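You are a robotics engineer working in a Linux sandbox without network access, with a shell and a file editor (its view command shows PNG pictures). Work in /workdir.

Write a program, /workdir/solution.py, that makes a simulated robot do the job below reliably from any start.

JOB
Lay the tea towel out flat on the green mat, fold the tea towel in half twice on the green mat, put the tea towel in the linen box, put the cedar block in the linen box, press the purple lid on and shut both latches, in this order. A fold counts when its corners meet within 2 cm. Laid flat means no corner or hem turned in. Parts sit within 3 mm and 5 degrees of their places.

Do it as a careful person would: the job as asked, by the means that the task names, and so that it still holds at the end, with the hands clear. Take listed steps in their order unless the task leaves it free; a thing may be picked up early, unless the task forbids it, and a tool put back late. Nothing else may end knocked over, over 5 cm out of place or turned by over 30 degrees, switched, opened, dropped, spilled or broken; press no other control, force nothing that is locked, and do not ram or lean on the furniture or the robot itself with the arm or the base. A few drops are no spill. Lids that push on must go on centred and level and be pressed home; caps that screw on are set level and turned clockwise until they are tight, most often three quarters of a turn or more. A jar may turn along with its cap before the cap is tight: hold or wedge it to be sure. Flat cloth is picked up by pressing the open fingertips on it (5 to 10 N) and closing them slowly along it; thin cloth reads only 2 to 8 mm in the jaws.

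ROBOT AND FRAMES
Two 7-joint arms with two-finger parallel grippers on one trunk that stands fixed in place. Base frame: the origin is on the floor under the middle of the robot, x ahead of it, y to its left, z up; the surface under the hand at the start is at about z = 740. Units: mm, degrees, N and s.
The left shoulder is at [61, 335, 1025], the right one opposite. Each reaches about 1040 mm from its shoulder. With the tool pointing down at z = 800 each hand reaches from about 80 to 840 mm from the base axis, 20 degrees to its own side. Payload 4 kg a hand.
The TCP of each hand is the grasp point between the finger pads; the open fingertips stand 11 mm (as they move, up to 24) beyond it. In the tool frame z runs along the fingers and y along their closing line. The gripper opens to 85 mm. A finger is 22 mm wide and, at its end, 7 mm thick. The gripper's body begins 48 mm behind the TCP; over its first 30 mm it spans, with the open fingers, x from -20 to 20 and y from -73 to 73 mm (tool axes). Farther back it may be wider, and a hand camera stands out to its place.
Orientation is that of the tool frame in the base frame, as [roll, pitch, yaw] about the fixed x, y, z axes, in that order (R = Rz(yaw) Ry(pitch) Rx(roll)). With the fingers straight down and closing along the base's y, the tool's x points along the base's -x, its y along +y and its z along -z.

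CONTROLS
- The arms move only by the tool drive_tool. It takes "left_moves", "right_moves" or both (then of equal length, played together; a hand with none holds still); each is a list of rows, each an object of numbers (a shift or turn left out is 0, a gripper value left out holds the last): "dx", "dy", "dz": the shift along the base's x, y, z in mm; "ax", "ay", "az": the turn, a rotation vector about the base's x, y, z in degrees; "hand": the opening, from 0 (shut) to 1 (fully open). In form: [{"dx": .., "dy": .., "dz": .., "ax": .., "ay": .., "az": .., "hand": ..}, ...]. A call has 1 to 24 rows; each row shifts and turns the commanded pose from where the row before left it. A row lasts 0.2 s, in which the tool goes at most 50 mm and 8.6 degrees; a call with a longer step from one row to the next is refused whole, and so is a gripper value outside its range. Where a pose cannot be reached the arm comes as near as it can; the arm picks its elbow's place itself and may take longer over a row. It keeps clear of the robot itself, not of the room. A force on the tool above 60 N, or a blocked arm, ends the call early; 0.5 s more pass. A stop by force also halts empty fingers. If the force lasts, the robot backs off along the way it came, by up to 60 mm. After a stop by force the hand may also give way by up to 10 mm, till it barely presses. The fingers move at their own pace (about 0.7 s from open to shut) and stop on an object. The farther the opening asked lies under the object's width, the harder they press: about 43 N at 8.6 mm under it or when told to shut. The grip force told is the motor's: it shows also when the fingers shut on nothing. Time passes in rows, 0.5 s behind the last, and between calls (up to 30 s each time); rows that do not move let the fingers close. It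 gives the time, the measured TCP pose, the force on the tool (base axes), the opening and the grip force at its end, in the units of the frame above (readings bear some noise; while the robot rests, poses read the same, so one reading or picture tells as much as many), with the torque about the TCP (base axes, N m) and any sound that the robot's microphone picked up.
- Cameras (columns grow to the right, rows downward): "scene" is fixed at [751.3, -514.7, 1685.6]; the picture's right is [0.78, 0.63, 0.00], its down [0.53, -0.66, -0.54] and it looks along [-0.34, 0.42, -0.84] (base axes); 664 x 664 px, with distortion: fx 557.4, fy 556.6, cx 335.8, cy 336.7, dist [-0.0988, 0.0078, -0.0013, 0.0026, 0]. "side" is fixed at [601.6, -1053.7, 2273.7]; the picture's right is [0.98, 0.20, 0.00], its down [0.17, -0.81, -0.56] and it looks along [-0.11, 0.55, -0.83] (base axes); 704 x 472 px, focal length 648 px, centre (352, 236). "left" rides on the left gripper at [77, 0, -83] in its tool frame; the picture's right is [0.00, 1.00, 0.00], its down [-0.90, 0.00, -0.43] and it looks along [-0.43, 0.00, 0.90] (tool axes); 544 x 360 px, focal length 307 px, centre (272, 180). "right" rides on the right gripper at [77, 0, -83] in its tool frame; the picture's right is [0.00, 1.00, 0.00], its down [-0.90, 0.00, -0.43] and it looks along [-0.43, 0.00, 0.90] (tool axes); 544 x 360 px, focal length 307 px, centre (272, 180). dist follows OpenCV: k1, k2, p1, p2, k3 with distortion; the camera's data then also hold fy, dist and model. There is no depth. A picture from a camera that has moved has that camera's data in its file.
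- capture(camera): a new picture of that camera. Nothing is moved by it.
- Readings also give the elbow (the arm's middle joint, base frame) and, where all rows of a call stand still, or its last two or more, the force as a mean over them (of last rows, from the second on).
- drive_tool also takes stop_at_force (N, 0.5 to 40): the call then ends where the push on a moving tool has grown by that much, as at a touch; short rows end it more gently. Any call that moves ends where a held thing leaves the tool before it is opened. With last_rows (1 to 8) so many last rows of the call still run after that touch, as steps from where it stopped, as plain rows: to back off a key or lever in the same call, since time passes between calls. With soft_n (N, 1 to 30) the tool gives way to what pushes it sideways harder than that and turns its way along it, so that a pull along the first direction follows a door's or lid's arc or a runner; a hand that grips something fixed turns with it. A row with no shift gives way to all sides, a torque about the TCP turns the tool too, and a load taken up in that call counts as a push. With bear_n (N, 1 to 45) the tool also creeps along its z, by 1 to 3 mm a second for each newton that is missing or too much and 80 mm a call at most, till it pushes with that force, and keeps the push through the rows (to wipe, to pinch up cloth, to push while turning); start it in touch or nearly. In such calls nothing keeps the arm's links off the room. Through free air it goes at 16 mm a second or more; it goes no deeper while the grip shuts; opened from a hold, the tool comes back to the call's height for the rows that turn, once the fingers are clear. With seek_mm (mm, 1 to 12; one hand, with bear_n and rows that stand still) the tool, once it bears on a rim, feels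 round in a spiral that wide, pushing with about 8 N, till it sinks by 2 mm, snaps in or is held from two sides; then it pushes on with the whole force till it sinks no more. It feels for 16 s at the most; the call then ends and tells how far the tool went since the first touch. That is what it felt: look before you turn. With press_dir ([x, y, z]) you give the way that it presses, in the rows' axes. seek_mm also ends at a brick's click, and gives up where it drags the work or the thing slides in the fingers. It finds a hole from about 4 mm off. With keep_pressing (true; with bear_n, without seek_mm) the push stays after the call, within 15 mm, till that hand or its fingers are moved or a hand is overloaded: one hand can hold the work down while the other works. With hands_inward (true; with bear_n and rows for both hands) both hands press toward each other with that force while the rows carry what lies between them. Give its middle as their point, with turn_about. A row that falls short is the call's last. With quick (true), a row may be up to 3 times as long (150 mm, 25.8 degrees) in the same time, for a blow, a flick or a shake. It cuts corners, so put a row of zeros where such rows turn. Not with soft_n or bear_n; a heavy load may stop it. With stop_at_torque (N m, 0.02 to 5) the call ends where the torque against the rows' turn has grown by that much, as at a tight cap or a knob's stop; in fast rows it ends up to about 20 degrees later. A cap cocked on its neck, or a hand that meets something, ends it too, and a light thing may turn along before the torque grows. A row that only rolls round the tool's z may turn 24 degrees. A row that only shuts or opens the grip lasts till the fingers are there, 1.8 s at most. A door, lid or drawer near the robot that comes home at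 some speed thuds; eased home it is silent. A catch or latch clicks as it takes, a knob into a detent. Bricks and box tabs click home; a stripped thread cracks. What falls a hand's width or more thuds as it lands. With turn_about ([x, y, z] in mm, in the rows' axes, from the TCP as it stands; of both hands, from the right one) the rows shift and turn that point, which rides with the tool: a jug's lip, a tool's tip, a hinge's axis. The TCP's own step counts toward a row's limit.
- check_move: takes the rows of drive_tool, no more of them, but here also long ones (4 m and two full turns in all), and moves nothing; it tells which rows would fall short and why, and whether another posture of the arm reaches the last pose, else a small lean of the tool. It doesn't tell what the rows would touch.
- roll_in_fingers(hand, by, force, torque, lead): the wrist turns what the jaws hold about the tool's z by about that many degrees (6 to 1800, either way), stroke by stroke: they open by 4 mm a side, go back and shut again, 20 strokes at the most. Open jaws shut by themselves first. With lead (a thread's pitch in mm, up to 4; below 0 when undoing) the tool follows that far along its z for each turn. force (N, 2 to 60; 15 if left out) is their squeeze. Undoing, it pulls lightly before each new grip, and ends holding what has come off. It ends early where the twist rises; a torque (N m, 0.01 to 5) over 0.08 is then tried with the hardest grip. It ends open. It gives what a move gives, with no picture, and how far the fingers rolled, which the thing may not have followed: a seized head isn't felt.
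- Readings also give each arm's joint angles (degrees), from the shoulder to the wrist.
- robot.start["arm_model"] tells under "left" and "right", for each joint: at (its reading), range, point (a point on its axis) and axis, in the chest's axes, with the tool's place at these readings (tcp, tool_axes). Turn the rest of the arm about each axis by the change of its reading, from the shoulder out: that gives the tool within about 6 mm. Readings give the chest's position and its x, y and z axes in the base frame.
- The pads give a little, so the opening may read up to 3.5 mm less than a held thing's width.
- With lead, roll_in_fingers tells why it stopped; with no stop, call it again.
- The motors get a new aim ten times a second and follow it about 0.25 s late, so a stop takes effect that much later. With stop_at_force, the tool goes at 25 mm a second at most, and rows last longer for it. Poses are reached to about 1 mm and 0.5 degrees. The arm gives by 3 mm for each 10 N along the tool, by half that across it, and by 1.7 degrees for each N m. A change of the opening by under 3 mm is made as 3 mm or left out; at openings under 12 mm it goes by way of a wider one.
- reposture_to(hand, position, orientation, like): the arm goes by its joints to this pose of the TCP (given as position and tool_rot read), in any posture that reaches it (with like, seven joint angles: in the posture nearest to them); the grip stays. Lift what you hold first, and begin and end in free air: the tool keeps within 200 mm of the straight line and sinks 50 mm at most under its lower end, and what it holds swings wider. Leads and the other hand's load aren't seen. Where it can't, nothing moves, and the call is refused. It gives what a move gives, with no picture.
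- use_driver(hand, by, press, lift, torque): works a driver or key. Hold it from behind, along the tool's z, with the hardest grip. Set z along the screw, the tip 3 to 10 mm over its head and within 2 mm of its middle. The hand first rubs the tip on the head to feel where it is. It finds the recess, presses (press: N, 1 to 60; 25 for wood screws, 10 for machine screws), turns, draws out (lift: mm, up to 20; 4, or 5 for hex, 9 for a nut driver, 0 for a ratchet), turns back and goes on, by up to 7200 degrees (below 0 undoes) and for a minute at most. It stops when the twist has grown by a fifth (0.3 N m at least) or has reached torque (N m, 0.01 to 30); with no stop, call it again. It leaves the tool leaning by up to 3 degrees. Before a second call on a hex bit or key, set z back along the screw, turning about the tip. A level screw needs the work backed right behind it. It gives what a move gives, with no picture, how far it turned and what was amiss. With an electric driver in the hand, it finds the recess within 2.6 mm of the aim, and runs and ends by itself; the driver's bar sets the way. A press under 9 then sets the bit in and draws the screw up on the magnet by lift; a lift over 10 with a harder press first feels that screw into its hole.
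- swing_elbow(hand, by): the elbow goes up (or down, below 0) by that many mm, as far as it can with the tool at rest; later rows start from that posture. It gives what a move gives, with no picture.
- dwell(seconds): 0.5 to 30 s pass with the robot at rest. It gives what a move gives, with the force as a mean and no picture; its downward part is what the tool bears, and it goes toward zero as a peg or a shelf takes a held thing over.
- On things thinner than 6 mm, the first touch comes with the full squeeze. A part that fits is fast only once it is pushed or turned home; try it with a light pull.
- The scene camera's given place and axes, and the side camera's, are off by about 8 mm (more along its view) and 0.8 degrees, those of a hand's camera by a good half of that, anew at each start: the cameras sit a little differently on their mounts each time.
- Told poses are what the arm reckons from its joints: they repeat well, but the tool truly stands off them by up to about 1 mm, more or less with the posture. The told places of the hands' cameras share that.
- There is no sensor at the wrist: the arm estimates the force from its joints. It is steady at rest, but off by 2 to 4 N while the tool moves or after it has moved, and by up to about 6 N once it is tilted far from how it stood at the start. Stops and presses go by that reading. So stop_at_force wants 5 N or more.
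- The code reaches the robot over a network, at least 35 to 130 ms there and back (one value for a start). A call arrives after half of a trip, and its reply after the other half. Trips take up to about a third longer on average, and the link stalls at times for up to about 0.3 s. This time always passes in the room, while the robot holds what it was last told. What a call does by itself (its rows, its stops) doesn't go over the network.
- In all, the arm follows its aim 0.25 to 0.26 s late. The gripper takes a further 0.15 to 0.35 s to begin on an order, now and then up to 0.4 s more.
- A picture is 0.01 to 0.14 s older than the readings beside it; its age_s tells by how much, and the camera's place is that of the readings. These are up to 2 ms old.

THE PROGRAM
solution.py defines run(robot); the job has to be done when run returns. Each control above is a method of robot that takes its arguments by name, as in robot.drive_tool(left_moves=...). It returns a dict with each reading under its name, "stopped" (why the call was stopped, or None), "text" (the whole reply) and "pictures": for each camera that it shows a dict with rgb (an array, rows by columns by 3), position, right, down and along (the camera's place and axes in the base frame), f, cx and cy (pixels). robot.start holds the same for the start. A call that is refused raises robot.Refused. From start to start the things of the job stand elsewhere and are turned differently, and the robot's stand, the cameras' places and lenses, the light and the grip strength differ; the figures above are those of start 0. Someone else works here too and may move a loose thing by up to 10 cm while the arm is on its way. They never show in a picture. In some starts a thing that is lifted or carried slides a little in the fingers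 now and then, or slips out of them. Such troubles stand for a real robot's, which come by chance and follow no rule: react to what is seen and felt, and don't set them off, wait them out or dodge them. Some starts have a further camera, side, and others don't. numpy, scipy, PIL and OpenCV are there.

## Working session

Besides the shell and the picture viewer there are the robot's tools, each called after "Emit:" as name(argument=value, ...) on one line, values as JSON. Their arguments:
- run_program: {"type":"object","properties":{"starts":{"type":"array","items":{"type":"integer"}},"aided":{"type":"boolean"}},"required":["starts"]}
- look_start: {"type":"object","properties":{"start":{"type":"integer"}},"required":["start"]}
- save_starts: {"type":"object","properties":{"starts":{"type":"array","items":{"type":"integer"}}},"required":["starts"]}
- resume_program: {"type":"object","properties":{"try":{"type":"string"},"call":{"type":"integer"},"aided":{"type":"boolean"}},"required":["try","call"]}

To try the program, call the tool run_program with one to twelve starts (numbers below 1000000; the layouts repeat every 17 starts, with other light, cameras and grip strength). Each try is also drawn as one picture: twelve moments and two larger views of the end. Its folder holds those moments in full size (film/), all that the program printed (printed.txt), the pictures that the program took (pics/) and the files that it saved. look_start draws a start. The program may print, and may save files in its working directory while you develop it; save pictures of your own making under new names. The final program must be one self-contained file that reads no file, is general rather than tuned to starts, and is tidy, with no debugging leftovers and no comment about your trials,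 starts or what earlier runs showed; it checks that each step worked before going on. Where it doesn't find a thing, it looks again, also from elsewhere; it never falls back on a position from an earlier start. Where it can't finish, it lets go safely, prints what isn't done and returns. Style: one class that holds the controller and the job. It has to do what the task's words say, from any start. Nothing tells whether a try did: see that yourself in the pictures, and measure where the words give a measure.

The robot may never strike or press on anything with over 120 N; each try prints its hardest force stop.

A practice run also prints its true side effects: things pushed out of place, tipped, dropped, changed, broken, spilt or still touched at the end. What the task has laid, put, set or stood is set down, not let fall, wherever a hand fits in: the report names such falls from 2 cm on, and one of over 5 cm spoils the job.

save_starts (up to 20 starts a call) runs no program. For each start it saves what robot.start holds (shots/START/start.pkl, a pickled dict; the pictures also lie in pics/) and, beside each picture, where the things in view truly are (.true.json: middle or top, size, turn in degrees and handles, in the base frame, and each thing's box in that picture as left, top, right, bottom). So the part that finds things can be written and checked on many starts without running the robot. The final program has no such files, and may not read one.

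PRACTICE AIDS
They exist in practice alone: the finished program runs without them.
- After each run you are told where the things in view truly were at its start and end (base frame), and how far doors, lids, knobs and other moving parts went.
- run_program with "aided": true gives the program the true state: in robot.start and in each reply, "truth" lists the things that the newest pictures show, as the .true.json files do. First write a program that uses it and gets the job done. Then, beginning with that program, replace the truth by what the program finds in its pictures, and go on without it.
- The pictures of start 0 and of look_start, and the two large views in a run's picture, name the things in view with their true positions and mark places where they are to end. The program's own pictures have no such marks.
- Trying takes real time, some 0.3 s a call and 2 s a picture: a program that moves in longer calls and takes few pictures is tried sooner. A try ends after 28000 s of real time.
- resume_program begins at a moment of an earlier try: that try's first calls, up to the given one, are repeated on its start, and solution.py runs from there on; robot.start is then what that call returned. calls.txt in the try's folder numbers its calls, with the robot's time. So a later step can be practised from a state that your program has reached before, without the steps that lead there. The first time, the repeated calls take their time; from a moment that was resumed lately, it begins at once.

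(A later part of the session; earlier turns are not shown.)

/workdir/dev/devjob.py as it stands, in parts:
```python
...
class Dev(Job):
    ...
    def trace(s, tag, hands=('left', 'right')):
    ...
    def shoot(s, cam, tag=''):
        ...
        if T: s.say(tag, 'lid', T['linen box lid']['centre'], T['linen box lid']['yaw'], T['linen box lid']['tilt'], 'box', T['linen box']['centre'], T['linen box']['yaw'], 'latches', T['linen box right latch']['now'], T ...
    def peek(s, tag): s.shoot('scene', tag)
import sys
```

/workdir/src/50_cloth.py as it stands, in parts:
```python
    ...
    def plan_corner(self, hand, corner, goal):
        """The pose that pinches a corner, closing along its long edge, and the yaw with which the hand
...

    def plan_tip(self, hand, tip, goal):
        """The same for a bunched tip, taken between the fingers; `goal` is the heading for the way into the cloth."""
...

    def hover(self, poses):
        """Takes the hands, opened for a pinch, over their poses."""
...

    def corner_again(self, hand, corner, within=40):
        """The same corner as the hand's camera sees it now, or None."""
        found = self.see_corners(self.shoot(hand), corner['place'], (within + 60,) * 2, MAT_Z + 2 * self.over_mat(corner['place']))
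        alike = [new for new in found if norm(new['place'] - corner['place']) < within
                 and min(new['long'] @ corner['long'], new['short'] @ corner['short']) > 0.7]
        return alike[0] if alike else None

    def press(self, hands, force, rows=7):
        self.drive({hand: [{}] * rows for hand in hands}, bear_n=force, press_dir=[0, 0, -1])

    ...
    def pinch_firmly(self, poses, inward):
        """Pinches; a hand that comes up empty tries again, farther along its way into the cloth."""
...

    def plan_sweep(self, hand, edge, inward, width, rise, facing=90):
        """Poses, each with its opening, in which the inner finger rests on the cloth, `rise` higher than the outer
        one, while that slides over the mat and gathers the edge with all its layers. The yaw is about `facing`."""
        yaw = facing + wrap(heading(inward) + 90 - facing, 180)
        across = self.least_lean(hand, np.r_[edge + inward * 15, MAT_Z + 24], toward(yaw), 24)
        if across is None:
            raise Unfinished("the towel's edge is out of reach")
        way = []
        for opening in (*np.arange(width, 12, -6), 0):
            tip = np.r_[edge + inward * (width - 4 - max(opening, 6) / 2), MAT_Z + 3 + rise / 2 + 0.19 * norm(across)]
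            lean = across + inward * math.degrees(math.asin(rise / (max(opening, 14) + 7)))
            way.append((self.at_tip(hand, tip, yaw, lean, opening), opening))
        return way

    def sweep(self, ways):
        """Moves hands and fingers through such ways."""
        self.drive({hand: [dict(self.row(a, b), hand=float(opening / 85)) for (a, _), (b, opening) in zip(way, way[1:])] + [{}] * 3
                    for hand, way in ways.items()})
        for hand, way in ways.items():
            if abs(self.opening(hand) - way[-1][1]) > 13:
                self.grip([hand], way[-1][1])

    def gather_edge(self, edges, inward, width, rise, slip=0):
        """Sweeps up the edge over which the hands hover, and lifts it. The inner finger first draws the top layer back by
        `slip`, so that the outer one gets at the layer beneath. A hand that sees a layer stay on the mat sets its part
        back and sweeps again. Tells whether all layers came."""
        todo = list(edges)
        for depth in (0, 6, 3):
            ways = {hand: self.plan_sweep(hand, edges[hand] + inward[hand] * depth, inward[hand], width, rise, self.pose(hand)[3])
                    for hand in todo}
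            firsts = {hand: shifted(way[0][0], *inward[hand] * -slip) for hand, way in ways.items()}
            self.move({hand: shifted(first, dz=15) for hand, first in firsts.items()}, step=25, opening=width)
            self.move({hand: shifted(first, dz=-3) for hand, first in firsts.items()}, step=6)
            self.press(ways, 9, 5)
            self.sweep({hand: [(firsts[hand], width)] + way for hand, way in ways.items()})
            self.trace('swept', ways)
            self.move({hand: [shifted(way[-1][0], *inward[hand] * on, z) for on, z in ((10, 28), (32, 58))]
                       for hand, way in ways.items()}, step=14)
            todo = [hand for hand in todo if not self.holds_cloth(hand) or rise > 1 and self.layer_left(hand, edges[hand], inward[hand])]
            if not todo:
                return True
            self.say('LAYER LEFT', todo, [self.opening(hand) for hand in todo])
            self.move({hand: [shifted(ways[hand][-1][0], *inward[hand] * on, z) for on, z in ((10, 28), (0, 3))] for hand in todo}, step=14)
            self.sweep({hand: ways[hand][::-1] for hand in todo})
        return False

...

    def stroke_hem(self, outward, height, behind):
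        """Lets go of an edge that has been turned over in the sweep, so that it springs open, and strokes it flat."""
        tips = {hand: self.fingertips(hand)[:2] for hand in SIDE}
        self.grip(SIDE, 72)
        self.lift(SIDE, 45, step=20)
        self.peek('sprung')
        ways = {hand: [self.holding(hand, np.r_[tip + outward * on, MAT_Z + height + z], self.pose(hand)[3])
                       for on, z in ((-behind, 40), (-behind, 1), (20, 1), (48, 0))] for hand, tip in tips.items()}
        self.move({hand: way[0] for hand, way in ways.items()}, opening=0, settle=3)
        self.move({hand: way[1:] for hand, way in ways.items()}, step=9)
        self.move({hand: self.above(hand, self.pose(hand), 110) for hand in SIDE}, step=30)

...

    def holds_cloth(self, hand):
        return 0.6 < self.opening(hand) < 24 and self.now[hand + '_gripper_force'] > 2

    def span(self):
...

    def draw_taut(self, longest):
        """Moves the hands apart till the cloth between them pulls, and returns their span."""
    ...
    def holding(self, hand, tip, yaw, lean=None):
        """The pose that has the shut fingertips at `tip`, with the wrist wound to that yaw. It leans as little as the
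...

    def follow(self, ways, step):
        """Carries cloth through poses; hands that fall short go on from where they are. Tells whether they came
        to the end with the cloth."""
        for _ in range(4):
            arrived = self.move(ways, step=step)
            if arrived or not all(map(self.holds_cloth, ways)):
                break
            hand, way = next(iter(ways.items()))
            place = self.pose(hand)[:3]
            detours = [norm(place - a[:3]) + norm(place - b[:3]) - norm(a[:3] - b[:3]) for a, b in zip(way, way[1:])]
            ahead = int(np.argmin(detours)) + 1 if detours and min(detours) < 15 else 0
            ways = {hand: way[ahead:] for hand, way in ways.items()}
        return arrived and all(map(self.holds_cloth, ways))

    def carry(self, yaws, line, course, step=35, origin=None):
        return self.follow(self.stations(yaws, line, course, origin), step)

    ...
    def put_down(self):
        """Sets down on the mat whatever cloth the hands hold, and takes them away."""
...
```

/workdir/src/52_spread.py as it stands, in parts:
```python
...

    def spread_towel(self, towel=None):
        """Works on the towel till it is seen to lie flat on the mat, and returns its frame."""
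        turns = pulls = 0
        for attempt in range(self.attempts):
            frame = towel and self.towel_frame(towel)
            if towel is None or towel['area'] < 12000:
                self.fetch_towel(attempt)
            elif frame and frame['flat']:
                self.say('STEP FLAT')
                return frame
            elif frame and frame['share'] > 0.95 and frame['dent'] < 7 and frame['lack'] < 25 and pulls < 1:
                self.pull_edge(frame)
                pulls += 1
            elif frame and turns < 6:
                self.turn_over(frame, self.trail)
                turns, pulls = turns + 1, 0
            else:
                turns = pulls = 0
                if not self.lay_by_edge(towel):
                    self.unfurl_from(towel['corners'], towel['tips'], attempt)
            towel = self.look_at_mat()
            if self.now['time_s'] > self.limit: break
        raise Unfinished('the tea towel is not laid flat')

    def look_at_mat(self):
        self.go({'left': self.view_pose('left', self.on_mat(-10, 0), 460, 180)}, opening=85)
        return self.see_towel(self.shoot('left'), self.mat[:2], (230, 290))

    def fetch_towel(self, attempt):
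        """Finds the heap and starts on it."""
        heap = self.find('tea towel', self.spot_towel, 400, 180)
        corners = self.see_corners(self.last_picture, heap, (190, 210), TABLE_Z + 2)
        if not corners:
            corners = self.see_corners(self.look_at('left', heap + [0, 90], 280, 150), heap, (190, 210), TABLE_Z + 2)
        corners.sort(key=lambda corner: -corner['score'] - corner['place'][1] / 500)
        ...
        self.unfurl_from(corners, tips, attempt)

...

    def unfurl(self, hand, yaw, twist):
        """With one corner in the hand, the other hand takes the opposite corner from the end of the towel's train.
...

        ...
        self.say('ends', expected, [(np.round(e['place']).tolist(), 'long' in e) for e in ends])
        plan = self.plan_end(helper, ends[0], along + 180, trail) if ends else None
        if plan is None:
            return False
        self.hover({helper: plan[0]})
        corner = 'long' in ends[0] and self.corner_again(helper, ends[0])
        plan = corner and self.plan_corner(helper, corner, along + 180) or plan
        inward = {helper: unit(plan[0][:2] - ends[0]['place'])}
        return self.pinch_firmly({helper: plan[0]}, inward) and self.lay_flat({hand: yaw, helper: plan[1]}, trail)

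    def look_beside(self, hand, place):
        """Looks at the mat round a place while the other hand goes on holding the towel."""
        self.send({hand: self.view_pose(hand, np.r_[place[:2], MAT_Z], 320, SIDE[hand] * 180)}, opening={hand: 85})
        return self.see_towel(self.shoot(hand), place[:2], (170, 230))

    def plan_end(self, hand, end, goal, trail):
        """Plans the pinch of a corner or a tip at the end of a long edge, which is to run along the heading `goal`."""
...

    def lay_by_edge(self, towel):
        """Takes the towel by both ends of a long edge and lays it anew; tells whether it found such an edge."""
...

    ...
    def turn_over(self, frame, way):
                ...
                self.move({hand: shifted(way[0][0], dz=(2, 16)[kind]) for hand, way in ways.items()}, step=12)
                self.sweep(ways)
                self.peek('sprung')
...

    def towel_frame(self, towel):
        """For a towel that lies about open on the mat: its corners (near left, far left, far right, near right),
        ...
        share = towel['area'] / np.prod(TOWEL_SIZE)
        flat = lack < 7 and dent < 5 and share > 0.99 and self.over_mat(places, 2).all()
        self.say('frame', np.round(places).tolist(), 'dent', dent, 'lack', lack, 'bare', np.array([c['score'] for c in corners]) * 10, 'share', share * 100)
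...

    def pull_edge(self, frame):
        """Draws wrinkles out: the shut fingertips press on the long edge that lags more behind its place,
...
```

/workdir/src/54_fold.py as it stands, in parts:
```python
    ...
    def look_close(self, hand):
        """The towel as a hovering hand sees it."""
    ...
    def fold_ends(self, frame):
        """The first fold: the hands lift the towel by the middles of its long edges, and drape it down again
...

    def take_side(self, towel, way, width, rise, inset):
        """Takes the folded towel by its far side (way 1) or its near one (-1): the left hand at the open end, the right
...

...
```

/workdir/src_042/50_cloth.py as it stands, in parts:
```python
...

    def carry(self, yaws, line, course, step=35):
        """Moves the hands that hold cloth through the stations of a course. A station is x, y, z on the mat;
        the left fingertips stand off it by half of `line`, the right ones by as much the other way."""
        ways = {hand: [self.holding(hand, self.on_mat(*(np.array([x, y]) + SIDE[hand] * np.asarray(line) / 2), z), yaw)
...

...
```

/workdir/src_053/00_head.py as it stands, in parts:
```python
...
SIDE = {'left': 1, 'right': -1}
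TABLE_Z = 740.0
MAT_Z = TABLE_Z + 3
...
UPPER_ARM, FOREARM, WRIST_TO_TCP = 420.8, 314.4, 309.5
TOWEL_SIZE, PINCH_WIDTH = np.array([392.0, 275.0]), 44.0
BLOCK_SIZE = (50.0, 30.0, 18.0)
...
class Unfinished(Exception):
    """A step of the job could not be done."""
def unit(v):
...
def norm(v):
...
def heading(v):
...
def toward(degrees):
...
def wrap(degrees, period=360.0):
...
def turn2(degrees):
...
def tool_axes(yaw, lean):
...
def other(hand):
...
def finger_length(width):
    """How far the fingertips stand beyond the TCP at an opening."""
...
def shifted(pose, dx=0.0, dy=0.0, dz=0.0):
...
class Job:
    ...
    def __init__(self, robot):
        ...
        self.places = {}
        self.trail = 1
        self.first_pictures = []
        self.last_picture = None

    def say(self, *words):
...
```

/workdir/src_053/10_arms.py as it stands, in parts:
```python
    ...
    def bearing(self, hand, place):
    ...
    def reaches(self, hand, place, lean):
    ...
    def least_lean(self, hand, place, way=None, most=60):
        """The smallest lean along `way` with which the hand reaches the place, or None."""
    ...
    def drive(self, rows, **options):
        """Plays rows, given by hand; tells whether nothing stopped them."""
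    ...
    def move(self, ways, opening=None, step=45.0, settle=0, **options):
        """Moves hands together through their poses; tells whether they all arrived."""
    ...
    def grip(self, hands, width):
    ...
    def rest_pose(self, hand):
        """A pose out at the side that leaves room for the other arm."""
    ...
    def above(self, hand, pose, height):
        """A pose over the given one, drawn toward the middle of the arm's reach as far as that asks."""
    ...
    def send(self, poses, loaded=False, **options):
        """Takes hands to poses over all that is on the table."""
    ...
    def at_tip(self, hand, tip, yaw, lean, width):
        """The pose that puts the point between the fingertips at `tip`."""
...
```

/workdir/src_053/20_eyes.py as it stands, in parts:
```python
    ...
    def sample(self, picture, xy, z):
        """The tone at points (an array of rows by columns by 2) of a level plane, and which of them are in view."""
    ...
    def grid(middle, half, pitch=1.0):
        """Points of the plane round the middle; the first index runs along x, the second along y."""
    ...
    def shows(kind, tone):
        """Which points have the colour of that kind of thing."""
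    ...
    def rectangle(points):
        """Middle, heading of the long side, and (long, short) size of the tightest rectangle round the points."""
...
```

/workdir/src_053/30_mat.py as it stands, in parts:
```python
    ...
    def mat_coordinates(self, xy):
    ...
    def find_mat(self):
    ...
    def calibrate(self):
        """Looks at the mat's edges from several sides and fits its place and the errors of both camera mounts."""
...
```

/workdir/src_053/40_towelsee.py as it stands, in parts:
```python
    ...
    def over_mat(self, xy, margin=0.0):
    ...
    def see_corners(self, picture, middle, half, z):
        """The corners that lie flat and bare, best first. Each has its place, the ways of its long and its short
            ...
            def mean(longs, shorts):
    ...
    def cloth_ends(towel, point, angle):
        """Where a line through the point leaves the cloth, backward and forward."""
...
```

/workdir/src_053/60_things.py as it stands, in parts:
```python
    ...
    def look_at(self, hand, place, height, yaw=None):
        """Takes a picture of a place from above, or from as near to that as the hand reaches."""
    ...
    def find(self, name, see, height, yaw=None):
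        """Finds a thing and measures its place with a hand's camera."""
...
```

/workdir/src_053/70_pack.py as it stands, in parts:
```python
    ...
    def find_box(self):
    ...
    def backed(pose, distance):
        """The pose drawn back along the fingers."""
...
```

```bash
cd /workdir; cat src/20_eyes.py; sed -n 1,60p src/60_things.py; grep -n "leans\|least_lean\|holding(" src/*.py | cut -c1-170; cat mk.sh dev/sum.sh
```

```text
    # ---------------------------------------------------------------- eyes

    def view_pose(self, hand, point, height, yaw, tilt=0.0):
        """The pose from which the hand's camera, `height` above the point, sees it clear of the fingers."""
        lean = toward(yaw) * (tilt - CAMERA_DIP)
        back = toward(yaw) * height * math.tan(math.radians(10 - tilt))
        camera = np.asarray(point, float) + np.r_[back, height]
        return self.aim(hand, camera - tool_axes(yaw, lean) @ CAMERA_AT, yaw, lean)

    def shoot(self, camera):
        self.last_picture = self.develop(camera, self.robot.capture(camera=camera)['pictures'][camera])
        return self.last_picture

    def develop(self, camera, picture):
        """Adds the tone to a picture, and the mask of the pixels that the fingers leave free."""
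        log = np.log(cv2.GaussianBlur(picture['rgb'].astype(np.float32), (0, 0), 0.7) + 4)
        tone = np.dstack([log[..., 0] - log[..., 2], log[..., 1] - (log[..., 0] + log[..., 2]) / 2, log.mean(2)])
        picture = dict(picture, camera=camera, tone=tone, free=np.ones(tone.shape[:2], np.uint8))
        if camera in SIDE:
            pose, half = self.pose(camera), self.opening(camera) / 2
            axes = tool_axes(pose[3], pose[4:])
            for side in (-1, 1):
                for block in ([(14, -4, 13, finger_length(2 * half) + 2), (15, -4, 16, -20)], [(22, -2, 24, -12), (22, -half, 72 - half, -50)]):
                    corners = [[x, side * (half + y), z] for reach, *ys, z in block for x in (-reach, reach) for y in ys]
                    outline = self.project(picture, pose[:3] + np.array(corners) @ axes.T)
                    cv2.fillConvexPoly(picture['free'], cv2.convexHull(outline.astype(np.int32)), 0)
        if camera not in self.white:
            pale = tone[(np.abs(tone[..., 0]) < 0.25) & (np.abs(tone[..., 1]) < 0.1) & (tone[..., 2] > 4)]
            self.white[camera] = np.median(pale, 0) if len(pale) > 500 else np.array([0, 0, 4.7])
        return picture

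    def camera_frame(self, picture):
        """The camera's place and axes, set right by the measured error of its mount."""
        axes = np.column_stack([picture['right'], picture['down'], picture['along']])
        error = self.mount_error.get(picture['camera'], np.zeros(6))
        return picture['position'] + axes @ error[:3], axes @ Rotation.from_rotvec(error[3:], degrees=True).as_matrix()

    @staticmethod
    def lens(picture):
        matrix = np.array([[picture['f'], 0, picture['cx'] - 0.5],
                           [0, picture.get('fy', picture['f']), picture['cy'] - 0.5], [0, 0, 1]])
        return matrix, np.array(picture.get('dist', np.zeros(5)), float)

    def project(self, picture, points):
        place, axes = self.camera_frame(picture)
        seen = (np.reshape(points, (-1, 3)) - place) @ axes
        x, y = np.clip(seen[:, :2] / np.maximum(seen[:, 2:], 1e-3), -1.5, 1.5).T
        matrix, (k1, k2, p1, p2, k3) = self.lens(picture)
        r2 = x * x + y * y
        gain = 1 + r2 * (k1 + r2 * (k2 + r2 * k3))
        bent = np.column_stack([x * gain + 2 * p1 * x * y + p2 * (r2 + 2 * x * x),
                                y * gain + p1 * (r2 + 2 * y * y) + 2 * p2 * x * y])
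        return bent * np.diag(matrix)[:2] + matrix[:2, 2]

    def rays(self, picture, pixels):
        flat = cv2.undistortPoints(np.reshape(pixels, (-1, 1, 2)).astype(float), *self.lens(picture))[:, 0]
        return np.column_stack([flat, np.ones(len(flat))]) @ self.camera_frame(picture)[1].T

    def on_plane(self, picture, pixels, z):
        """Where the rays of the pixels meet the level plane at z."""
        place, rays = self.camera_frame(picture)[0], self.rays(picture, pixels)
        return (place + rays * ((z - place[2]) / rays[:, 2:]))[:, :2]

    def sample(self, picture, xy, z):
        """The tone at points (an array of rows by columns by 2) of a level plane, and which of them are in view."""
        pixels = self.project(picture, np.dstack([xy, np.full(xy.shape[:2], z)]))
        pixels = pixels.reshape(xy.shape).astype(np.float32)
        tone = cv2.remap(picture['tone'], pixels, None, cv2.INTER_LINEAR, borderMode=cv2.BORDER_REPLICATE)
        seen = cv2.remap(picture['free'], pixels, None, cv2.INTER_NEAREST) > 0
        return tone - self.white[picture['camera']], seen

    @staticmethod
    def grid(middle, half, pitch=1.0):
        """Points of the plane round the middle; the first index runs along x, the second along y."""
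        xs, ys = (m + np.arange(-h, h + pitch / 2, pitch) for m, h in zip(middle, half))
        return np.dstack(np.meshgrid(xs, ys, indexing='ij'))

    @staticmethod
    def shows(kind, tone):
        """Which points have the colour of that kind of thing."""
        warm, green, bright = np.moveaxis(tone, -1, 0)
        if kind == 'mat':
            return (green > 0.14) & (warm < 0) & (warm > -0.45)
        if kind == 'stripe':
            return (warm < -0.4) & (np.abs(green) < 0.15) & (bright > -1.9)
        if kind == 'linen':
            return (warm > 0.04) & (warm < 0.25) & (np.abs(green) < 0.08) & (bright > -1.2)
        if kind == 'lid':
            return (green < -0.085) & (warm < -0.05) & (bright > -1.9)
        if kind == 'purple':
            return (green < -0.3) & (warm < -0.1)
        if kind == 'cedar':
            return (warm > 0.4) & (green < 0.05) & (green > -0.2) & (bright > -1.9)
        return (warm > 0.5) & (green > 0.3)

    @staticmethod
    def blobs(mask, clean=3):
        """The connected parts of a mask, largest first."""
        mask = cv2.morphologyEx(mask.astype(np.uint8), cv2.MORPH_OPEN, np.ones((clean, clean), np.uint8))
        count, labels, stats, _ = cv2.connectedComponentsWithStats(mask)
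        return [labels == k for k in sorted(range(1, count), key=lambda k: -stats[k, cv2.CC_STAT_AREA])[:12]]

    @staticmethod
    def rectangle(points):
        """Middle, heading of the long side, and (long, short) size of the tightest rectangle round the points."""
        middle, size, angle = cv2.minAreaRect(points.astype(np.float32))
        return np.array(middle), wrap(angle + 90 * (size[1] > size[0]), 180), np.sort(size)[::-1]

    def edge_pixels(self, picture, points, normals, z, channel, levels, reach):
        """Pixels on an edge near the points: going along the normals, a channel of the tone passes from
        about levels[0] to about levels[1]. Returns them with the indices of their points."""
        steps = np.arange(-reach - 5, reach + 5.1, 0.5)
        tone, seen = self.sample(picture, points[:, None] + normals[:, None] * steps[:, None], z)
        share = (tone[..., channel] - levels[0]) / (levels[1] - levels[0])
        found, kept = [], []
        for k in np.flatnonzero(seen.all(1)):
            jump = np.convolve(share[k], np.r_[np.ones(8), 0, -np.ones(8)] / 8, 'same')
            at = 10 + int(np.argmax(jump[10:-10]))
            inner, outer = tone[k, at - 10:at - 5], tone[k, at + 6:at + 11]
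            if abs(share[k, at - 10:at - 5].mean()) > 0.35 or abs(share[k, at + 6:at + 11].mean() - 1) > 0.35:
                continue
            low, high = self.linear(inner).mean(0), self.linear(outer).mean(0)
            mix = (self.linear(tone[k, at - 6:at + 7]) - low) @ (high - low) / norm(high - low) ** 2
            found.append(points[k] + normals[k] * (steps[at] + 0.5 * (6.5 - np.clip(mix, 0, 1).sum())))
            kept.append(k)
        found = np.reshape(found, (-1, 2))
        return self.project(picture, np.column_stack([found, np.full(len(found), z)])), np.array(kept, int)

    @staticmethod
    def linear(tone):
        """Red, green and blue of a tone."""
        return np.exp(tone @ np.array([[0.5, 0, -0.5], [-1 / 3, 2 / 3, -1 / 3], [1, 1, 1]]))

    # ---------------------------------------------------------------- seeing the box, the lid and the block

    def patches(self, picture, kind, z, near=None, half=230):
        """The patches of a colour on a level plane, round a place or all over the table, largest first.
        Each has its points, its area, its rectangle, and the tones that lie round it."""
        pitch = 2.0 if near is None else 0.5 if half < 120 else 1.0
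        xy = self.grid((580, 0), (440, 720), pitch) if near is None else self.grid(near[:2], (half, half), pitch)
        tone, seen = self.sample(picture, xy, z)
        found = []
        for blob in self.blobs(self.shows(kind, tone) & seen, 3 if near is None else 5):
            gap = cv2.distanceTransform((~blob).astype(np.uint8), cv2.DIST_L2, 3) * pitch
            middle, angle, size = self.rectangle(xy[blob])
            found.append(dict(points=xy[blob], area=blob.sum() * pitch ** 2, middle=middle, angle=angle, size=size,
                              around=tone[(gap > 5) & (gap < 18) & seen], whole=seen[gap < 3].all()))
        return [patch for patch in found if len(patch['around'])]

    def see_block(self, picture, near=None, half=230, z=TABLE_Z):
        """The block's x, y and heading, or None."""
        for patch in self.patches(picture, 'cedar', z + BLOCK_SIZE[2] * 0.6, near, half):
            warm = np.mean(patch['around'][:, 0] > 0.3)
            if patch['whole'] and 36 < patch['size'][0] < 76 and 800 < patch['area'] < 3300 and warm < 0.06:
                return np.r_[patch['middle'], patch['angle']]
        return None

    def see_lid(self, picture, near=None, half=260):
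        """The lid's x, y and heading, roughly and from its outline, or None."""
        for patch in self.patches(picture, 'lid', TABLE_Z + 30, near, half):
            if np.all(np.abs(patch['size'] / LID_SIZE - 1.1) < 0.35) and patch['area'] > 35000:
                return np.r_[patch['middle'], patch['angle']]
        return None

    def lid_outline(self, picture, near):
        """The rays to the edge of the lid-coloured patch that lies at a place."""
        tone = cv2.GaussianBlur(picture['tone'], (0, 0), 1) - self.white[picture['camera']]
        mask = self.shows('lid', tone)
        middle = self.project(picture, np.r_[near[:2], TABLE_Z + 40])[0]
        blobs = [blob for blob in self.blobs(mask & (picture['free'] > 0)) if blob.sum() > 8000]
        if not blobs:
            return np.zeros((0, 3))
        blob = min(blobs, key=lambda blob: norm(np.argwhere(blob).mean(0)[::-1] - middle))
        edge = max(cv2.findContours(blob.astype(np.uint8), cv2.RETR_EXTERNAL, cv2.CHAIN_APPROX_NONE)[0], key=len)[::3, 0]
        clear = cv2.erode(picture['free'] * ~self.shows('purple', tone), np.ones((9, 9), np.uint8), borderValue=0)
        return self.rays(picture, edge[clear[edge[:, 1], edge[:, 0]] > 0])

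    def fit_lid(self, pictures, near):
        """The lid's pose, at the middle of its handle's top, fitted to its outline in pictures from two places."""
        views = [(self.camera_frame(picture)[0], self.lid_outline(picture, near)) for picture in pictures]

        def misses(lid):
            axes, off = tool_axes(lid[3], lid[4:]), []
            for place, rays in views:
                start, ways = (place - lid[:3]) @ axes, rays @ axes
                over = np.array([np.abs(start[:2] + ways[:, :2] * (depth - start[2]) / ways[:, 2:])
                                 for depth in (4, HANDLE_HEIGHT)]) - np.array(LID_SIZE) / 2 + LID_ROUNDING
                outside = np.linalg.norm(np.maximum(over, 0), axis=2) + np.minimum(over.max(2), 0) - LID_ROUNDING
                off.append(outside.min(0))
            return np.concatenate(off)

        if min(len(rays) for _, rays in views) < 60:
            return None
src/10_arms.py:36:    def least_lean(self, hand, place, way=None, most=60):
src/10_arms.py:45:        """A pose at the place; without a lean it leans as little as the arm's reach allows."""
src/10_arms.py:47:            lean = self.least_lean(hand, place)
src/50_cloth.py:5:        the wrist to turn on by `swing`, or None. It leans only across that line, so that both fingers touch."""
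src/50_cloth.py:11:            lean = self.least_lean(hand, np.r_[xy, z + 30], toward(yaw), 24)
src/50_cloth.py:79:        across = self.least_lean(hand, np.r_[edge + inward * 15, MAT_Z + 24], toward(yaw), 24)
src/50_cloth.py:134:        ways = {hand: [self.holding(hand, np.r_[tip + outward * on, MAT_Z + height + z], self.pose(hand)[3])
src/50_cloth.py:156:    def holding(self, hand, tip, yaw, lean=None):
src/50_cloth.py:157:        """The pose that has the shut fingertips at `tip`, with the wrist wound to that yaw. It leans as little as the
src/50_cloth.py:161:            lean = self.least_lean(hand, place)
src/50_cloth.py:163:            lean = self.least_lean(hand, place, unit(lean))
src/50_cloth.py:168:    def stations(self, yaws, line, course, origin=None, leans=None):
src/50_cloth.py:173:        return {hand: [self.holding(hand, np.r_[origin[:2] + turn2(origin[2]) @ ([x, y] + SIDE[hand] * np.asarray(line) / 2), MAT_Z + z],
src/50_cloth.py:174:                                    yaw, leans and leans[hand]) for x, y, z in course] for hand, yaw in yaws.items()}
src/52_spread.py:254:        poses = {hand: self.holding(hand, self.on_mat(x - way * 9, y, 9), SIDE[hand] * 270) for hand, (x, y) in spots.items()}
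src/75_lid.py:145:        lean = self.least_lean(hand, tip + [0, 0, 90])
#!/bin/sh
cd /workdir; cat src/[0-8]*.py dev/devjob.py dev/st.py dev/$1.py > solution.py; python3 -m py_compile solution.py; date
#!/bin/sh
cd /workdir; for r in $(ls -d runs/$1_start* | sort -t t -k3 -n); do echo "== ${r##*start}: $(grep -E "\] frame|PULL|STEP|\] edge \[|put down|heap|RES|Error|Unfinished:|KIND|LAYER|SHORT|NOTE|CHECK" $r/log.txt | sed -E 's/\[([0-9]+)s [0-9]+r\]/\1/; s/^[0-9]+ frame \[\[.*\]\] dent ([0-9]+)\.[0-9] lack (-?[0-9]+)\.[0-9] bare .* share ([0-9]+).*/d\1 l\2 s\3/; s/^[0-9]+ PULL.*/P/; s/edge \[.*/E/; s/^[0-9]+ KIND /K/; s/heap.*/heap/; s/(RES[0-9] \[[^]]*\]).*/\1/; s/, /,/g; s/STEP //; s/^[0-9]+ (LAYER|RES|SHORT \w+|NOTE .{30})/\1/; s/(SHORT \w+|NOTE .{30}).*/\1/; s/\.[0-9]//g' | tr '\n' '|' | cut -c1-${2:-900})"; done
```

```bash
cd /workdir; sed -n 60,140p src/60_things.py
```

```text
            return None
        lid = np.r_[near[:2], TABLE_Z + 40, near[2], 0, 0]
        for scale in (10, 3, 1):
            lid = least_squares(misses, lid, loss='cauchy', f_scale=scale, x_scale='jac').x
        return lid if np.median(np.abs(misses(lid))) < 3 and norm(lid[4:]) < 40 else None

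    def see_handle(self, picture, lid):
        """The lid's pose set right, in its own plane, by where its darker handle shows; None if that doesn't."""
        xy, normal = self.grid(lid[:2], (90, 90), 0.5), tool_axes(lid[3], lid[4:])[:, 2]
        z = lid[2] - (xy - lid[:2]) @ normal[:2] / normal[2]
        tone, seen = self.sample(picture, xy, z)
        mask = self.shows('lid', tone) & seen
        if mask.sum() < 20000:
            return None
        green = cv2.GaussianBlur(tone[..., 1], (0, 0), 1)
        pale, deep = np.percentile(green[mask], [65, 6])
        for blob in self.blobs(mask & (green < pale + 0.45 * min(deep - pale, -0.15)), 7)[:1]:
            middle, _, size = self.rectangle(xy[blob])
            if np.all(np.abs(size - HANDLE_SIZE) < (16, 9)):
                turn = wrap(heading(np.linalg.eigh(np.cov(xy[blob].T))[1][:, 1]) - lid[3], 180)
                return lid + np.r_[middle - lid[:2], (lid[:2] - middle) @ normal[:2] / normal[2], turn, 0, 0]
        return None

    def see_box(self, picture, near=None, half=230):
        """The box's x, y and heading, from its two open latches, or None."""
        latches = [patch for patch in self.patches(picture, 'purple', LATCH_Z, near, half)
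                   if 65 < patch['size'][0] < 118 and patch['size'][1] < 55]
        for one, two in itertools.combinations(latches, 2):
            line = one['middle'] - two['middle']
            across = all(abs(wrap(latch['angle'] - heading(line), 180)) > 65 for latch in (one, two))
            if not across or abs(norm(line) - 2 * LATCH_REACH + 28) > 30:
                continue
            ends = []
            for latch, way in ((one, unit(line)), (two, -unit(line))):
                out, aside = (latch['points'] @ turn2(heading(way))).T
                edge = np.percentile(out, 98)
                ends.append(turn2(heading(way)) @ [edge, np.percentile(aside[out > edge - 14], [3, 97]).mean()])
            return np.r_[np.mean(ends, 0), wrap(heading(ends[0] - ends[1]), 180)]
        return None

    def look_at(self, hand, place, height, yaw=None):
        """Takes a picture of a place from above, or from as near to that as the hand reaches."""
        yaw = self.bearing(hand, place) + 180 if yaw is None else yaw
        for lower, tilt in ((0, 0), (0, -10), (40, -15), (80, -25), (0, 15), (0, 30), (0, 0)):
            pose = self.view_pose(hand, np.r_[place[:2], TABLE_Z], height - lower, yaw, tilt)
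            if self.reaches(hand, pose[:3], pose[4:]):
                break
        self.go({hand: pose}, opening={hand: 0})
        return self.shoot(hand)

    def guesses(self, name, see):
        """Where to look for a thing: where it was last seen, where the fixed cameras show it, and then everywhere."""
        if name in self.places:
            yield self.places[name]
        yield from [place for place in map(see, self.first_pictures) if place is not None][:1]
        self.go({})
        for camera in set(self.robot.start['pictures']) - set(SIDE):
            place = see(self.shoot(camera))
            if place is not None:
                yield place
        for y, x in itertools.product((350, 0, -350), (420, 700)):
            place = see(self.look_at(self.nearer_hand((x, y)), (x, y), 450))
            if place is not None:
                yield place

    def find(self, name, see, height, yaw=None):
        """Finds a thing and measures its place with a hand's camera."""
        for guess in self.guesses(name, see):
            hand = self.nearer_hand(guess)
            picture = self.look_at(hand, guess, height, yaw and yaw * SIDE[hand])
            place = see(picture, guess)
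            if place is None and (guess := see(picture)) is not None:
                place = see(self.look_at(hand, guess, height, yaw and yaw * SIDE[hand]), guess)
            if place is not None:
                self.places[name] = place
                return place
        raise Unfinished(f'the {name} was not found')
```

```bash
cd /workdir; cp -r src src_055
python3 - <<'E'
import re
def edit(path, pairs):
    t=open(path).read()
    for a,b in pairs:
        assert t.count(a)==1,(path,a[:60],t.count(a)); t=t.replace(a,b)
    open(path,'w').write(t)
def between(path,a,b):
    t=open(path).read(); i=t.index(a); return t[i:t.index(b,i)] if b else t[i:]
edit('src/10_arms.py',[(between('src/10_arms.py','    def least_lean','    def aim'),'''    def least_lean(self, hand, place, way=None, most=60, base=0.0):
        """The lean nearest to `base`, along `way` from it, with which the hand reaches the place, or None."""
        way = toward(self.bearing(hand, place)) if way is None else way
        for degrees in sorted(range(-most, most + 1, 2), key=abs):
            if self.reaches(hand, place, base + way * degrees):
                return base + way * degrees
        return None

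''')])
edit('src/00_head.py',[("        self.trail = 1\n","")])
P='src/50_cloth.py'
edit(P,[(between(P,'    def corner_again','    def press'),'''    def corners_below(self, hand, place, half):
        return self.see_corners(self.shoot(hand), place, (half, half), MAT_Z + 2 * self.over_mat(place))

    @staticmethod
    def same_corner(corner, found, within):
        """The one of the corners found that lies like the given one, or None."""
        return next((new for new in found if norm(new['place'] - corner['place']) < within
                     and min(new['long'] @ corner['long'], new['short'] @ corner['short']) > 0.7), None)

    def corner_again(self, hand, corner, within):
        """The same corner as the hovering hand sees it now, or else as it was seen before."""
        return self.same_corner(corner, self.corners_below(hand, corner['place'], within + 60), within) or corner

'''),
(between(P,'    def plan_sweep','    def sweep'),'''    def plan_sweep(self, hand, edge, inward, rise, stance):
        """Poses, each with its opening, in which the inner finger rests on the cloth, `rise` higher than the outer
        one, while that slides over the mat and gathers the edge with all its layers. The hand has about the yaw
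        of `stance`, and that part of its lean which lies along the edge."""
        yaw = stance[0] + wrap(heading(inward) + 90 - stance[0], 180)
        along = toward(yaw)
        across = self.least_lean(hand, np.r_[edge + inward * 15, MAT_Z + 24], along, 24, along * (along @ stance[1:]))
        if across is None:
            raise Unfinished("the towel's edge is out of reach")
        way = []
        for opening in (*np.arange(SWEEP_WIDTH, 12, -6), 0):
            tip = np.r_[edge + inward * (SWEEP_WIDTH - 4 - max(opening, 6) / 2), MAT_Z + 3 + rise / 2 + 0.19 * norm(across)]
            lean = across + inward * math.degrees(math.asin(rise / (max(opening, 14) + 7)))
            way.append((self.at_tip(hand, tip, yaw, lean, opening), opening))
        return way

'''),
(between(P,'    def gather_edge','            self.press(ways, 9, 5)'),'''    def gather_edge(self, edges, inward, rise):
        """Sweeps up the edge over which the hands hover, and lifts it. A hand that sees a layer stay on the mat
        sets its part back and sweeps again. Tells whether all layers came."""
        todo = list(edges)
        for depth in (0, 6, 3):
            ways = {hand: self.plan_sweep(hand, edges[hand] + inward[hand] * depth, inward[hand], rise, self.pose(hand)[3:])
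                    for hand in todo}
            self.move({hand: shifted(way[0][0], dz=15) for hand, way in ways.items()}, step=25, opening=SWEEP_WIDTH)
            self.move({hand: shifted(way[0][0], dz=-3) for hand, way in ways.items()}, step=6)
'''),
("self.sweep({hand: [(firsts[hand], width)] + way for hand, way in ways.items()})","self.sweep(ways)"),
(between(P,'    def stroke_hem','    def holds_cloth'),'''    def unroll_hem(self, outward, length):
        """Lets go of a hem that lies rolled on top. The fingers open ahead only, and the rear one strokes the roll outward."""
        self.grip(SIDE, 13)
        steps = [(5, 22), (5, 30)] + [((length - 10) / 4, 30)] * 4
        self.drive({hand: [{'dx': float(outward[0] * on), 'dy': float(outward[1] * on), 'dz': -0.5, 'hand': width / 85}
                           for on, width in steps] for hand in SIDE})
        self.peek('sprung')
        self.move({hand: self.above(hand, self.pose(hand), 110) for hand in SIDE}, step=25)

'''),
(between(P,'    def holding','    def follow'),'''    def holding(self, hand, tip, yaw, lean=0.0):
        """The pose that has the shut fingertips at `tip`, with the wrist wound to that yaw, and as near to
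        that lean as the arm's reach allows."""
        lean = self.least_lean(hand, np.add(tip, [0, 0, finger_length(0)]), base=lean)
        if lean is None:
            raise Unfinished('a place is out of reach')
        return np.r_[tip - finger_length(0) * tool_axes(yaw, lean)[:, 2], yaw, lean]

    def stations(self, yaws, line, course, origin, splay=None):
        """The poses of hands that carry cloth along a course. A station is x, y, z from the origin (an x, y and
        heading); the left fingertips stand off it by half of `line`, the right ones by as much the other way.
        With `splay`, the wrists lean apart by so many degrees."""
        line = turn2(origin[2]) @ line
        return {hand: [self.holding(hand, np.r_[origin[:2] + turn2(origin[2]) @ [x, y] + SIDE[hand] * line / 2, MAT_Z + z],
                                    yaw, -SIDE[hand] * unit(line) * splay[hand] if splay else 0.0)
                       for x, y, z in course] for hand, yaw in yaws.items()}

'''),
('''    def carry(self, yaws, line, course, step=35, origin=None):
        return self.follow(self.stations(yaws, line, course, origin), step)''','''    def carry(self, yaws, line, course, step=35):
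        """Carries cloth along a course over the mat."""
        return self.follow(self.stations(yaws, line, course, self.mat), step)'''),
])
edit('src/00_head.py',[("TOWEL_SIZE, PINCH_WIDTH = np.array([392.0, 275.0]), 44.0","TOWEL_SIZE, PINCH_WIDTH, SWEEP_WIDTH = np.array([392.0, 275.0]), 44.0, 48.0")])
P='src/52_spread.py'
edit(P,[(between(P,'    def spread_towel','    def look_at_mat'),'''    def spread_towel(self, towel):
        """Works on the towel till it is seen to lie flat on the mat, and returns its frame."""
        turns, pulled = 0, False
        for _ in range(30):
            frame = towel and self.towel_frame(towel)
            if towel is None or towel['area'] < 12000:
                self.fetch_towel()
            elif frame and frame['flat']:
                self.say('STEP FLAT')
                return frame
            elif frame and frame['share'] > 0.95 and frame['dent'] < 7 and frame['lack'] < 20 and not pulled:
                self.pull_edge(frame)
                pulled = True
            elif frame and turns < 6:
                self.turn_over(frame)
                turns, pulled = turns + 1, False
            else:
                self.unfurl_from(towel['corners'] + towel['tips'])
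                turns, pulled = 0, False
            towel = self.look_at_mat()
            if self.now['time_s'] > self.limit: break
        raise Unfinished('the tea towel is not laid flat')

'''),
(between(P,'    def fetch_towel','    def unfurl(self'),'''    def fetch_towel(self):
        """Finds the towel where it lies off the mat, and starts on it."""
        heap = self.find('tea towel', self.spot_towel, 400, 180)
        box = self.places.get('box')
        if box is not None and norm(heap - box[:2]) < 150:
            place = box[:2] + np.clip(heap - box[:2], (-50, -30), (50, 30))
            self.unfurl_from([dict(place=place + [0, 24], inward=toward(-90))])
            return
        corners = self.see_corners(self.last_picture, heap, (190, 210), TABLE_Z + 2)
        if not corners:
            corners = self.see_corners(self.look_at('left', heap + [0, 90], 280, 150), heap, (190, 210), TABLE_Z + 2)
        corners.sort(key=lambda corner: -corner['score'] - corner['place'][1] / 500)
        self.say('heap', heap, [(np.round(c['place']).tolist(), round(float(c['score']), 2)) for c in corners])
        self.unfurl_from(corners + [dict(place=heap + toward(way) * 55, inward=-toward(way)) for way in (180, 135)])

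    def plan_start(self, end):
        """The hand for a corner or a tip by which the towel is first lifted, and its plan; None if neither can take it."""
        first = 'left' if self.mat_coordinates(end['place'])[1] > -90 else 'right'
        for hand in (first, other(first)):
            along = self.mat[2] - SIDE[hand] * 90
            plan = self.plan_corner(hand, end, along) if 'long' in end else self.plan_tip(hand, end, along + 35)
            if plan:
                return hand, *plan
        return None

    def unfurl_from(self, ends):
        """Takes the towel by the first of these corners and tips that a hand can reach, and unfurls it. A corner has
        to show again from close by; else those that do show from there come first."""
        for _ in range(10):
            if not ends:
                return
            end, *ends = ends
            plan = self.plan_start(end)
            if plan and 'long' in end:
                self.send({other(plan[0]): self.rest_pose(other(plan[0]))})
                self.hover({plan[0]: plan[1]})
                found = self.corners_below(plan[0], end['place'], 190)
                corner = self.same_corner(end, found, 130) or (end if 'close' in end else None)
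                self.say('corner', end['place'], heading(end['long']), corner and corner['place'])
                if corner is None:
                    ends = [dict(new, close=True) for new in found if new['score'] > 0.3] + ends
                end, plan = corner, corner and self.plan_start(corner)
            if plan:
                hand, pose, yaw = plan
                twist = np.sign(wrap(heading(end['short']) - heading(end['long']))) if 'long' in end else 1
                self.send({other(hand): self.rest_pose(other(hand))})
                self.hover({hand: pose})
                if not (self.pinch_firmly({hand: pose}, {hand: unit(pose[:2] - end['place'])}) and self.unfurl(hand, yaw, twist)):
                    self.put_down()
                return

'''),
(between(P,"        plan = self.plan_end(helper, ends[0]","    def look_beside"),'''        plan = self.plan_end(helper, ends[0], along + 180, trail) if ends else None
        if plan is None:
            return False
        self.hover({helper: plan[0]})
        if 'long' in ends[0]:
            plan = self.plan_corner(helper, self.corner_again(helper, ends[0], 40), along + 180) or plan
        if not self.pinch_firmly({helper: plan[0]}, {helper: unit(plan[0][:2] - ends[0]['place'])}):
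            return False
        self.move({hand: self.above(hand, self.pose(hand), 70) for hand in SIDE}, step=25)
        return self.lay_out({hand: yaw, helper: plan[1]}, 290, 350, 263)

'''),
(between(P,'    def lay_by_edge','    def towel_frame'),'''    def lay_out(self, yaws, slack, taut, drop):
        """Hangs the towel by its long edge, `drop` long, over the mat's near side, draws that edge taut and drags
        the towel down toward the far side. Tells whether the hands held it to the end."""
        if not self.carry(yaws, (0, min(self.span() - 8, slack)), [(x, 0, drop + 55) for x in (-90, -150)]):
            return False
        line = (0, self.draw_taut(taut) - 3)
        if not (self.carry(yaws, line, [(-195, 0, drop + 37), (-172, 0, drop + 3), (drop - 171, 0, 44)])
                and self.carry(yaws, line, [(drop - 149, 0, 24), (drop - 140, 0, 8)], step=12)):
            return False
        self.unroll_hem(toward(self.mat[2]), 282 - drop if drop < 250 else 20)
        return True

    def turn_over(self, frame):
        """Takes a towel that lies about open by its near edge and lays it out the other side up."""
        ends = dict(left=frame['corners'][0], right=frame['corners'][3])
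        self.say('TURN', -1, [(np.round(e['place']).tolist(), round(float(e['score']), 2)) for e in ends.values()])
        yaws = {hand: side * 90 + self.mat[2] for hand, side in SIDE.items()}
        self.hover({hand: self.plan_sweep(hand, end['place'] + end['long'] * 12, end['short'], 1, (yaws[hand], 0, 0))[0][0]
                    for hand, end in ends.items()})
        ends = {hand: self.corner_again(hand, end, 15) for hand, end in ends.items()}
        edges = {hand: end['place'] + end['long'] * 12 for hand, end in ends.items()}
        self.say('KIND', 3)
        if not (self.gather_edge(edges, {hand: end['short'] for hand, end in ends.items()}, 1) and self.lay_out(yaws, 355, 380, 235)):
            self.put_down()

'''),
("flat = lack < 7 and dent < 5","flat = lack < 9 and dent < 6"),
])
P='src/54_fold.py'
edit(P,[(between(P,'    def take_side',None),'''    def take_side(self, towel, turn, rise, insets, stances):
        """Takes the folded towel by the side that faces `turn` degrees from straight ahead, each hand at its inset
        from an end of that side. Returns the place on it midway between the hands, with the heading that it faces;
        None if they don't hold it."""
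        middle, angle, _ = self.rectangle(towel['outline'])
        angle = self.mat[2] + turn + wrap(angle - self.mat[2], 90)
        out, along = toward(angle), toward(angle + 90)
        reach, length = (np.max((towel['outline'] - middle) @ axis) - 2 for axis in (out, along))
        edges = {hand: middle + out * reach + side * along * (length - insets[hand]) for hand, side in SIDE.items()}
        self.hover({hand: self.plan_sweep(hand, edge, -out, rise, stances[hand])[0][0] for hand, edge in edges.items()})
        for hand, side in SIDE.items():
            close = self.look_close(hand)
            if close is None:
                return None
            end = self.cloth_ends(close, edges[hand] - out * 25, heading(side * along))[1]
            edge = self.cloth_ends(close, end - side * along * insets[hand], angle)[1]
            self.say('side', hand, edges[hand], edge)
            if norm(edge - edges[hand]) > 14:
                return None
            edges[hand] = edge
        if not self.gather_edge(edges, dict.fromkeys(SIDE, -out), rise):
            return None
        return np.r_[np.mean(list(edges.values()), 0), angle]

    def fold_sides(self, towel):
        """The second fold: the hands turn the far side over on to the near one. Tells whether they held it to the end."""
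        origin = self.take_side(towel, 0, 2, dict(left=12, right=35), dict.fromkeys(SIDE, (90, 0, 0)))
        if origin is None:
            return False
        origin[:2] -= toward(origin[2]) * (self.rectangle(towel['outline'])[2][0] / 2 - 2)
        course = [(35, 0, 76), (0, 0, 80), (-55, 0, 60), (-85, 0, 28), (-95, 0, 12)]
        if not self.follow(self.stations({hand: self.pose(hand)[3] for hand in SIDE}, (0, self.span()), course, origin), 14):
            return False
        self.unroll_hem(-toward(origin[2]), 58)
        return True

    def lift_into_box(self, towel, box):
        """Takes the folded towel by its first crease, from which all layers hang, and draws it down on to the box's
        floor, so that the loose edges trail. Tells whether the hands held it to the end."""
        splay, drop = dict(left=22, right=6), 162
        start = self.take_side(towel, -90, 3.5, dict(left=21, right=21),
                               {hand: (side * 180, -side * splay[hand], 0) for hand, side in SIDE.items()})
        if start is None:
            return False
        tips = [self.backed(self.pose(hand), -finger_length(0))[:2] for hand in SIDE]

        def stations(origin, course):
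            yaws = {hand: side * 180 + 90 + origin[2] for hand, side in SIDE.items()}
            return self.stations(yaws, (0, norm(tips[0] - tips[1])), course, origin, splay)

        over = start - np.r_[toward(start[2]) * 125, 0]
        end = box + np.r_[turn2(box[2]) @ [-106, -6], 0]
        swing = [stations(over + (end - over) * share, [(0, 0, drop + 95)]) for share in np.linspace(0, 1, 6)]
        if not self.follow(stations(start, [(-110, 0, 130), (-125, 0, drop + 95)]), 25):
            return False
        self.peek('up'); self.trace('up')
        if not self.follow({hand: [ways[hand][0] for ways in swing] for hand in SIDE}, 28):
            return False
        self.peek('over'); self.trace('over')
        if not self.follow(stations(end, [(0, 0, drop + 12), (30, 0, drop - 6), (76, 0, drop - 42), (146, 0, 48), (170, 0, 20)]), 16):
            return False
        self.trace('in'); self.peek('in')
        self.grip(SIDE, 22)
        self.move({hand: self.above(hand, self.pose(hand), 110) for hand in SIDE}, step=20)
        return True

    def lies_folded(self, towel, size):
        """Whether the towel lies on the mat as a clean rectangle, its size that of the fold with the bulge of its edges."""
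        if towel is None:
            return False
        seen = self.rectangle(towel['outline'])[2]
        self.say('CHECK', seen, 100 * towel['area'] / np.prod(seen))
        return np.all(np.abs(seen - 7 - size) < 9) and towel['area'] > 0.955 * np.prod(seen) and self.over_mat(towel['outline'], -3).all()

    def lies_in_box(self, box):
        """Whether the towel's stripes show as one straight band on the floor of the box."""
        xy = self.grid(box[:2], (200, 170))
        tone, seen = self.sample(self.look_at('right', box, 330, -90), xy, TABLE_Z + 12)
        stripes = xy[ndimage.binary_opening(self.shows('stripe', tone) & seen, np.ones((3, 3)))]
        inside = stripes[np.all(np.abs((stripes - box[:2]) @ turn2(box[2])) < (125, 95), axis=1)]
        self.say('CHECK stripes', len(stripes), len(inside), len(inside) and self.rectangle(inside)[2])
        return len(inside) > 2000 and np.all(np.abs(self.rectangle(inside)[2] - (148, 48)) < 28)

    def pack_towel(self):
        """Lays the towel flat, folds it twice and puts it in the box. After each step it goes on from what it sees:
        a towel that no longer lies folded is laid flat anew."""
        towel, folds = None, 0
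        for _ in range(20):
            if folds == 2 and self.lies_folded(towel, TOWEL_SIZE / 2):
                box = self.find_box()
                held = self.lift_into_box(towel, box)
                self.say('STEP IN', held)
                if held and self.lies_in_box(self.find_box()):
                    self.res(3)
                    return
            elif folds and self.lies_folded(towel, (TOWEL_SIZE[1], TOWEL_SIZE[0] / 2)):
                held = self.fold_sides(towel)
                self.say('STEP F2', held)
                folds = 1 + held
            else:
                held = self.fold_ends(self.spread_towel(towel))
                self.say('STEP F1', held)
                folds = int(held)
            if not held:
                self.put_down()
            towel = self.look_at_mat()
            self.res(folds)
        raise Unfinished('the tea towel is not folded and in the box')

''')])
edit('dev/devjob.py',[("    def peek(s, tag)","""    def res(s, k):
        if 'tea towel' not in s.truth: return
        c = np.array(s.truth['tea towel']['own_corners']); d = np.linalg.norm(c[:, None] - c, axis=2)
        s.say(f'RES{k}', np.r_[d[0, 1], d[3, 2]] if k == 1 else np.r_[d[0, 1], d[3, 2], d[0, 3], d[1, 2], d.max()])
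    def peek(s, tag)""")])
E
cat > dev/e56.py <<'E'
def run(robot):
    s = Dev(robot); s.limit = 430
    try:
        s.find_mat(); s.calibrate(); s.pack_towel()
    except Exception:
        import traceback; s.say(traceback.format_exc()[-600:])
E
grep -n "fingertips(\|corner_again\|self.trail\|\.slip\|variant" src/*.py | cut -c1-140; ./mk.sh e56; cat dev/off.py | head -40
```

```text
src/50_cloth.py:43:    def corner_again(self, hand, corner, within):
src/52_spread.py:126:            plan = self.plan_corner(helper, self.corner_again(helper, ends[0], 40), along + 180) or plan
src/52_spread.py:162:        ends = {hand: self.corner_again(hand, end, 15) for hand, end in ends.items()}
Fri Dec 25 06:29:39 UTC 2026
import sys,glob,pickle,types; sys.path.insert(0,'/workdir'); sys.path.insert(0,'/workdir/dev')
from vis import *
from caps import caps
src=''.join(open(f).read() for f in sorted(glob.glob('/workdir/src/*.py')))
ns={}; exec(compile(src,'sol','exec'),ns); globals().update({k:v for k,v in ns.items() if not k.startswith('__')})
def job(start=0):
    r=types.SimpleNamespace(start=pickle.load(open(f'/workdir/shots/{start%17}/start.pkl','rb')))
    return Job(r)
def dev(j,c):
    j.now=c['last']
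    for k in ('white','mount_error','mat','mat_size'):
        if c.get(k) is not None and len(c[k]): setattr(j,k,dict(c[k]) if isinstance(c[k],dict) else c[k])
    return j.develop(c['cam'],c)
def tr(c,name,top=False):
    for t in c.get('truth') or []:
        if t['name']==name and ('top' in t)==top: return t
def draw(j,p,t,z,truth=None,xy=None,label=''):
    xy=t['xy'] if t else xy
    uv=j.project(p,np.dstack([xy,np.full(xy.shape[:2],z)])).reshape(xy.shape).astype(np.float32)
    im=cv2.remap(p['rgb'],uv,None,cv2.INTER_LINEAR)
    o=xy[0,0]
    P=lambda q:(int(round(q[1]-o[1])),int(round(q[0]-o[0])))
    if t:
        for q,h in zip(t['outline'],t['hidden']): im[P(q)[::-1]]=(255,0,255) if h else (255,140,0)
        for k in t['tips']:
            if k['score']>.15:
                cv2.line(im,P(k['place']),P(k['place']+k['inward']*20),(255,0,0),1)
                cv2.putText(im,f"{k['score']:.1f}",P(k['place']-k['inward']*14+[4,-10]),0,.4,(255,255,0),1)
        for k in t.get('corners',[]):
            cv2.line(im,P(k['place']),P(k['place']+k['long']*45),(255,0,255),1); cv2.line(im,P(k['place']),P(k['place']+k['short']*22),(0,255,0),1)
            cv2.putText(im,f"{k['score']:.2f}",P(k['place']+(k['long']+k['short'])*14+[4,-10]),0,.4,(255,60,60),1)
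    if truth:
        for i,q in enumerate(truth['own_corners']):
            cv2.circle(im,P(q),3,(0,255,255),1); cv2.putText(im,str(i),P(np.add(q[:2],[-3,3])),0,.4,(0,200,255),1)
    cv2.putText(im,label,(3,14),0,.5,(255,255,0),1)
    return im
```

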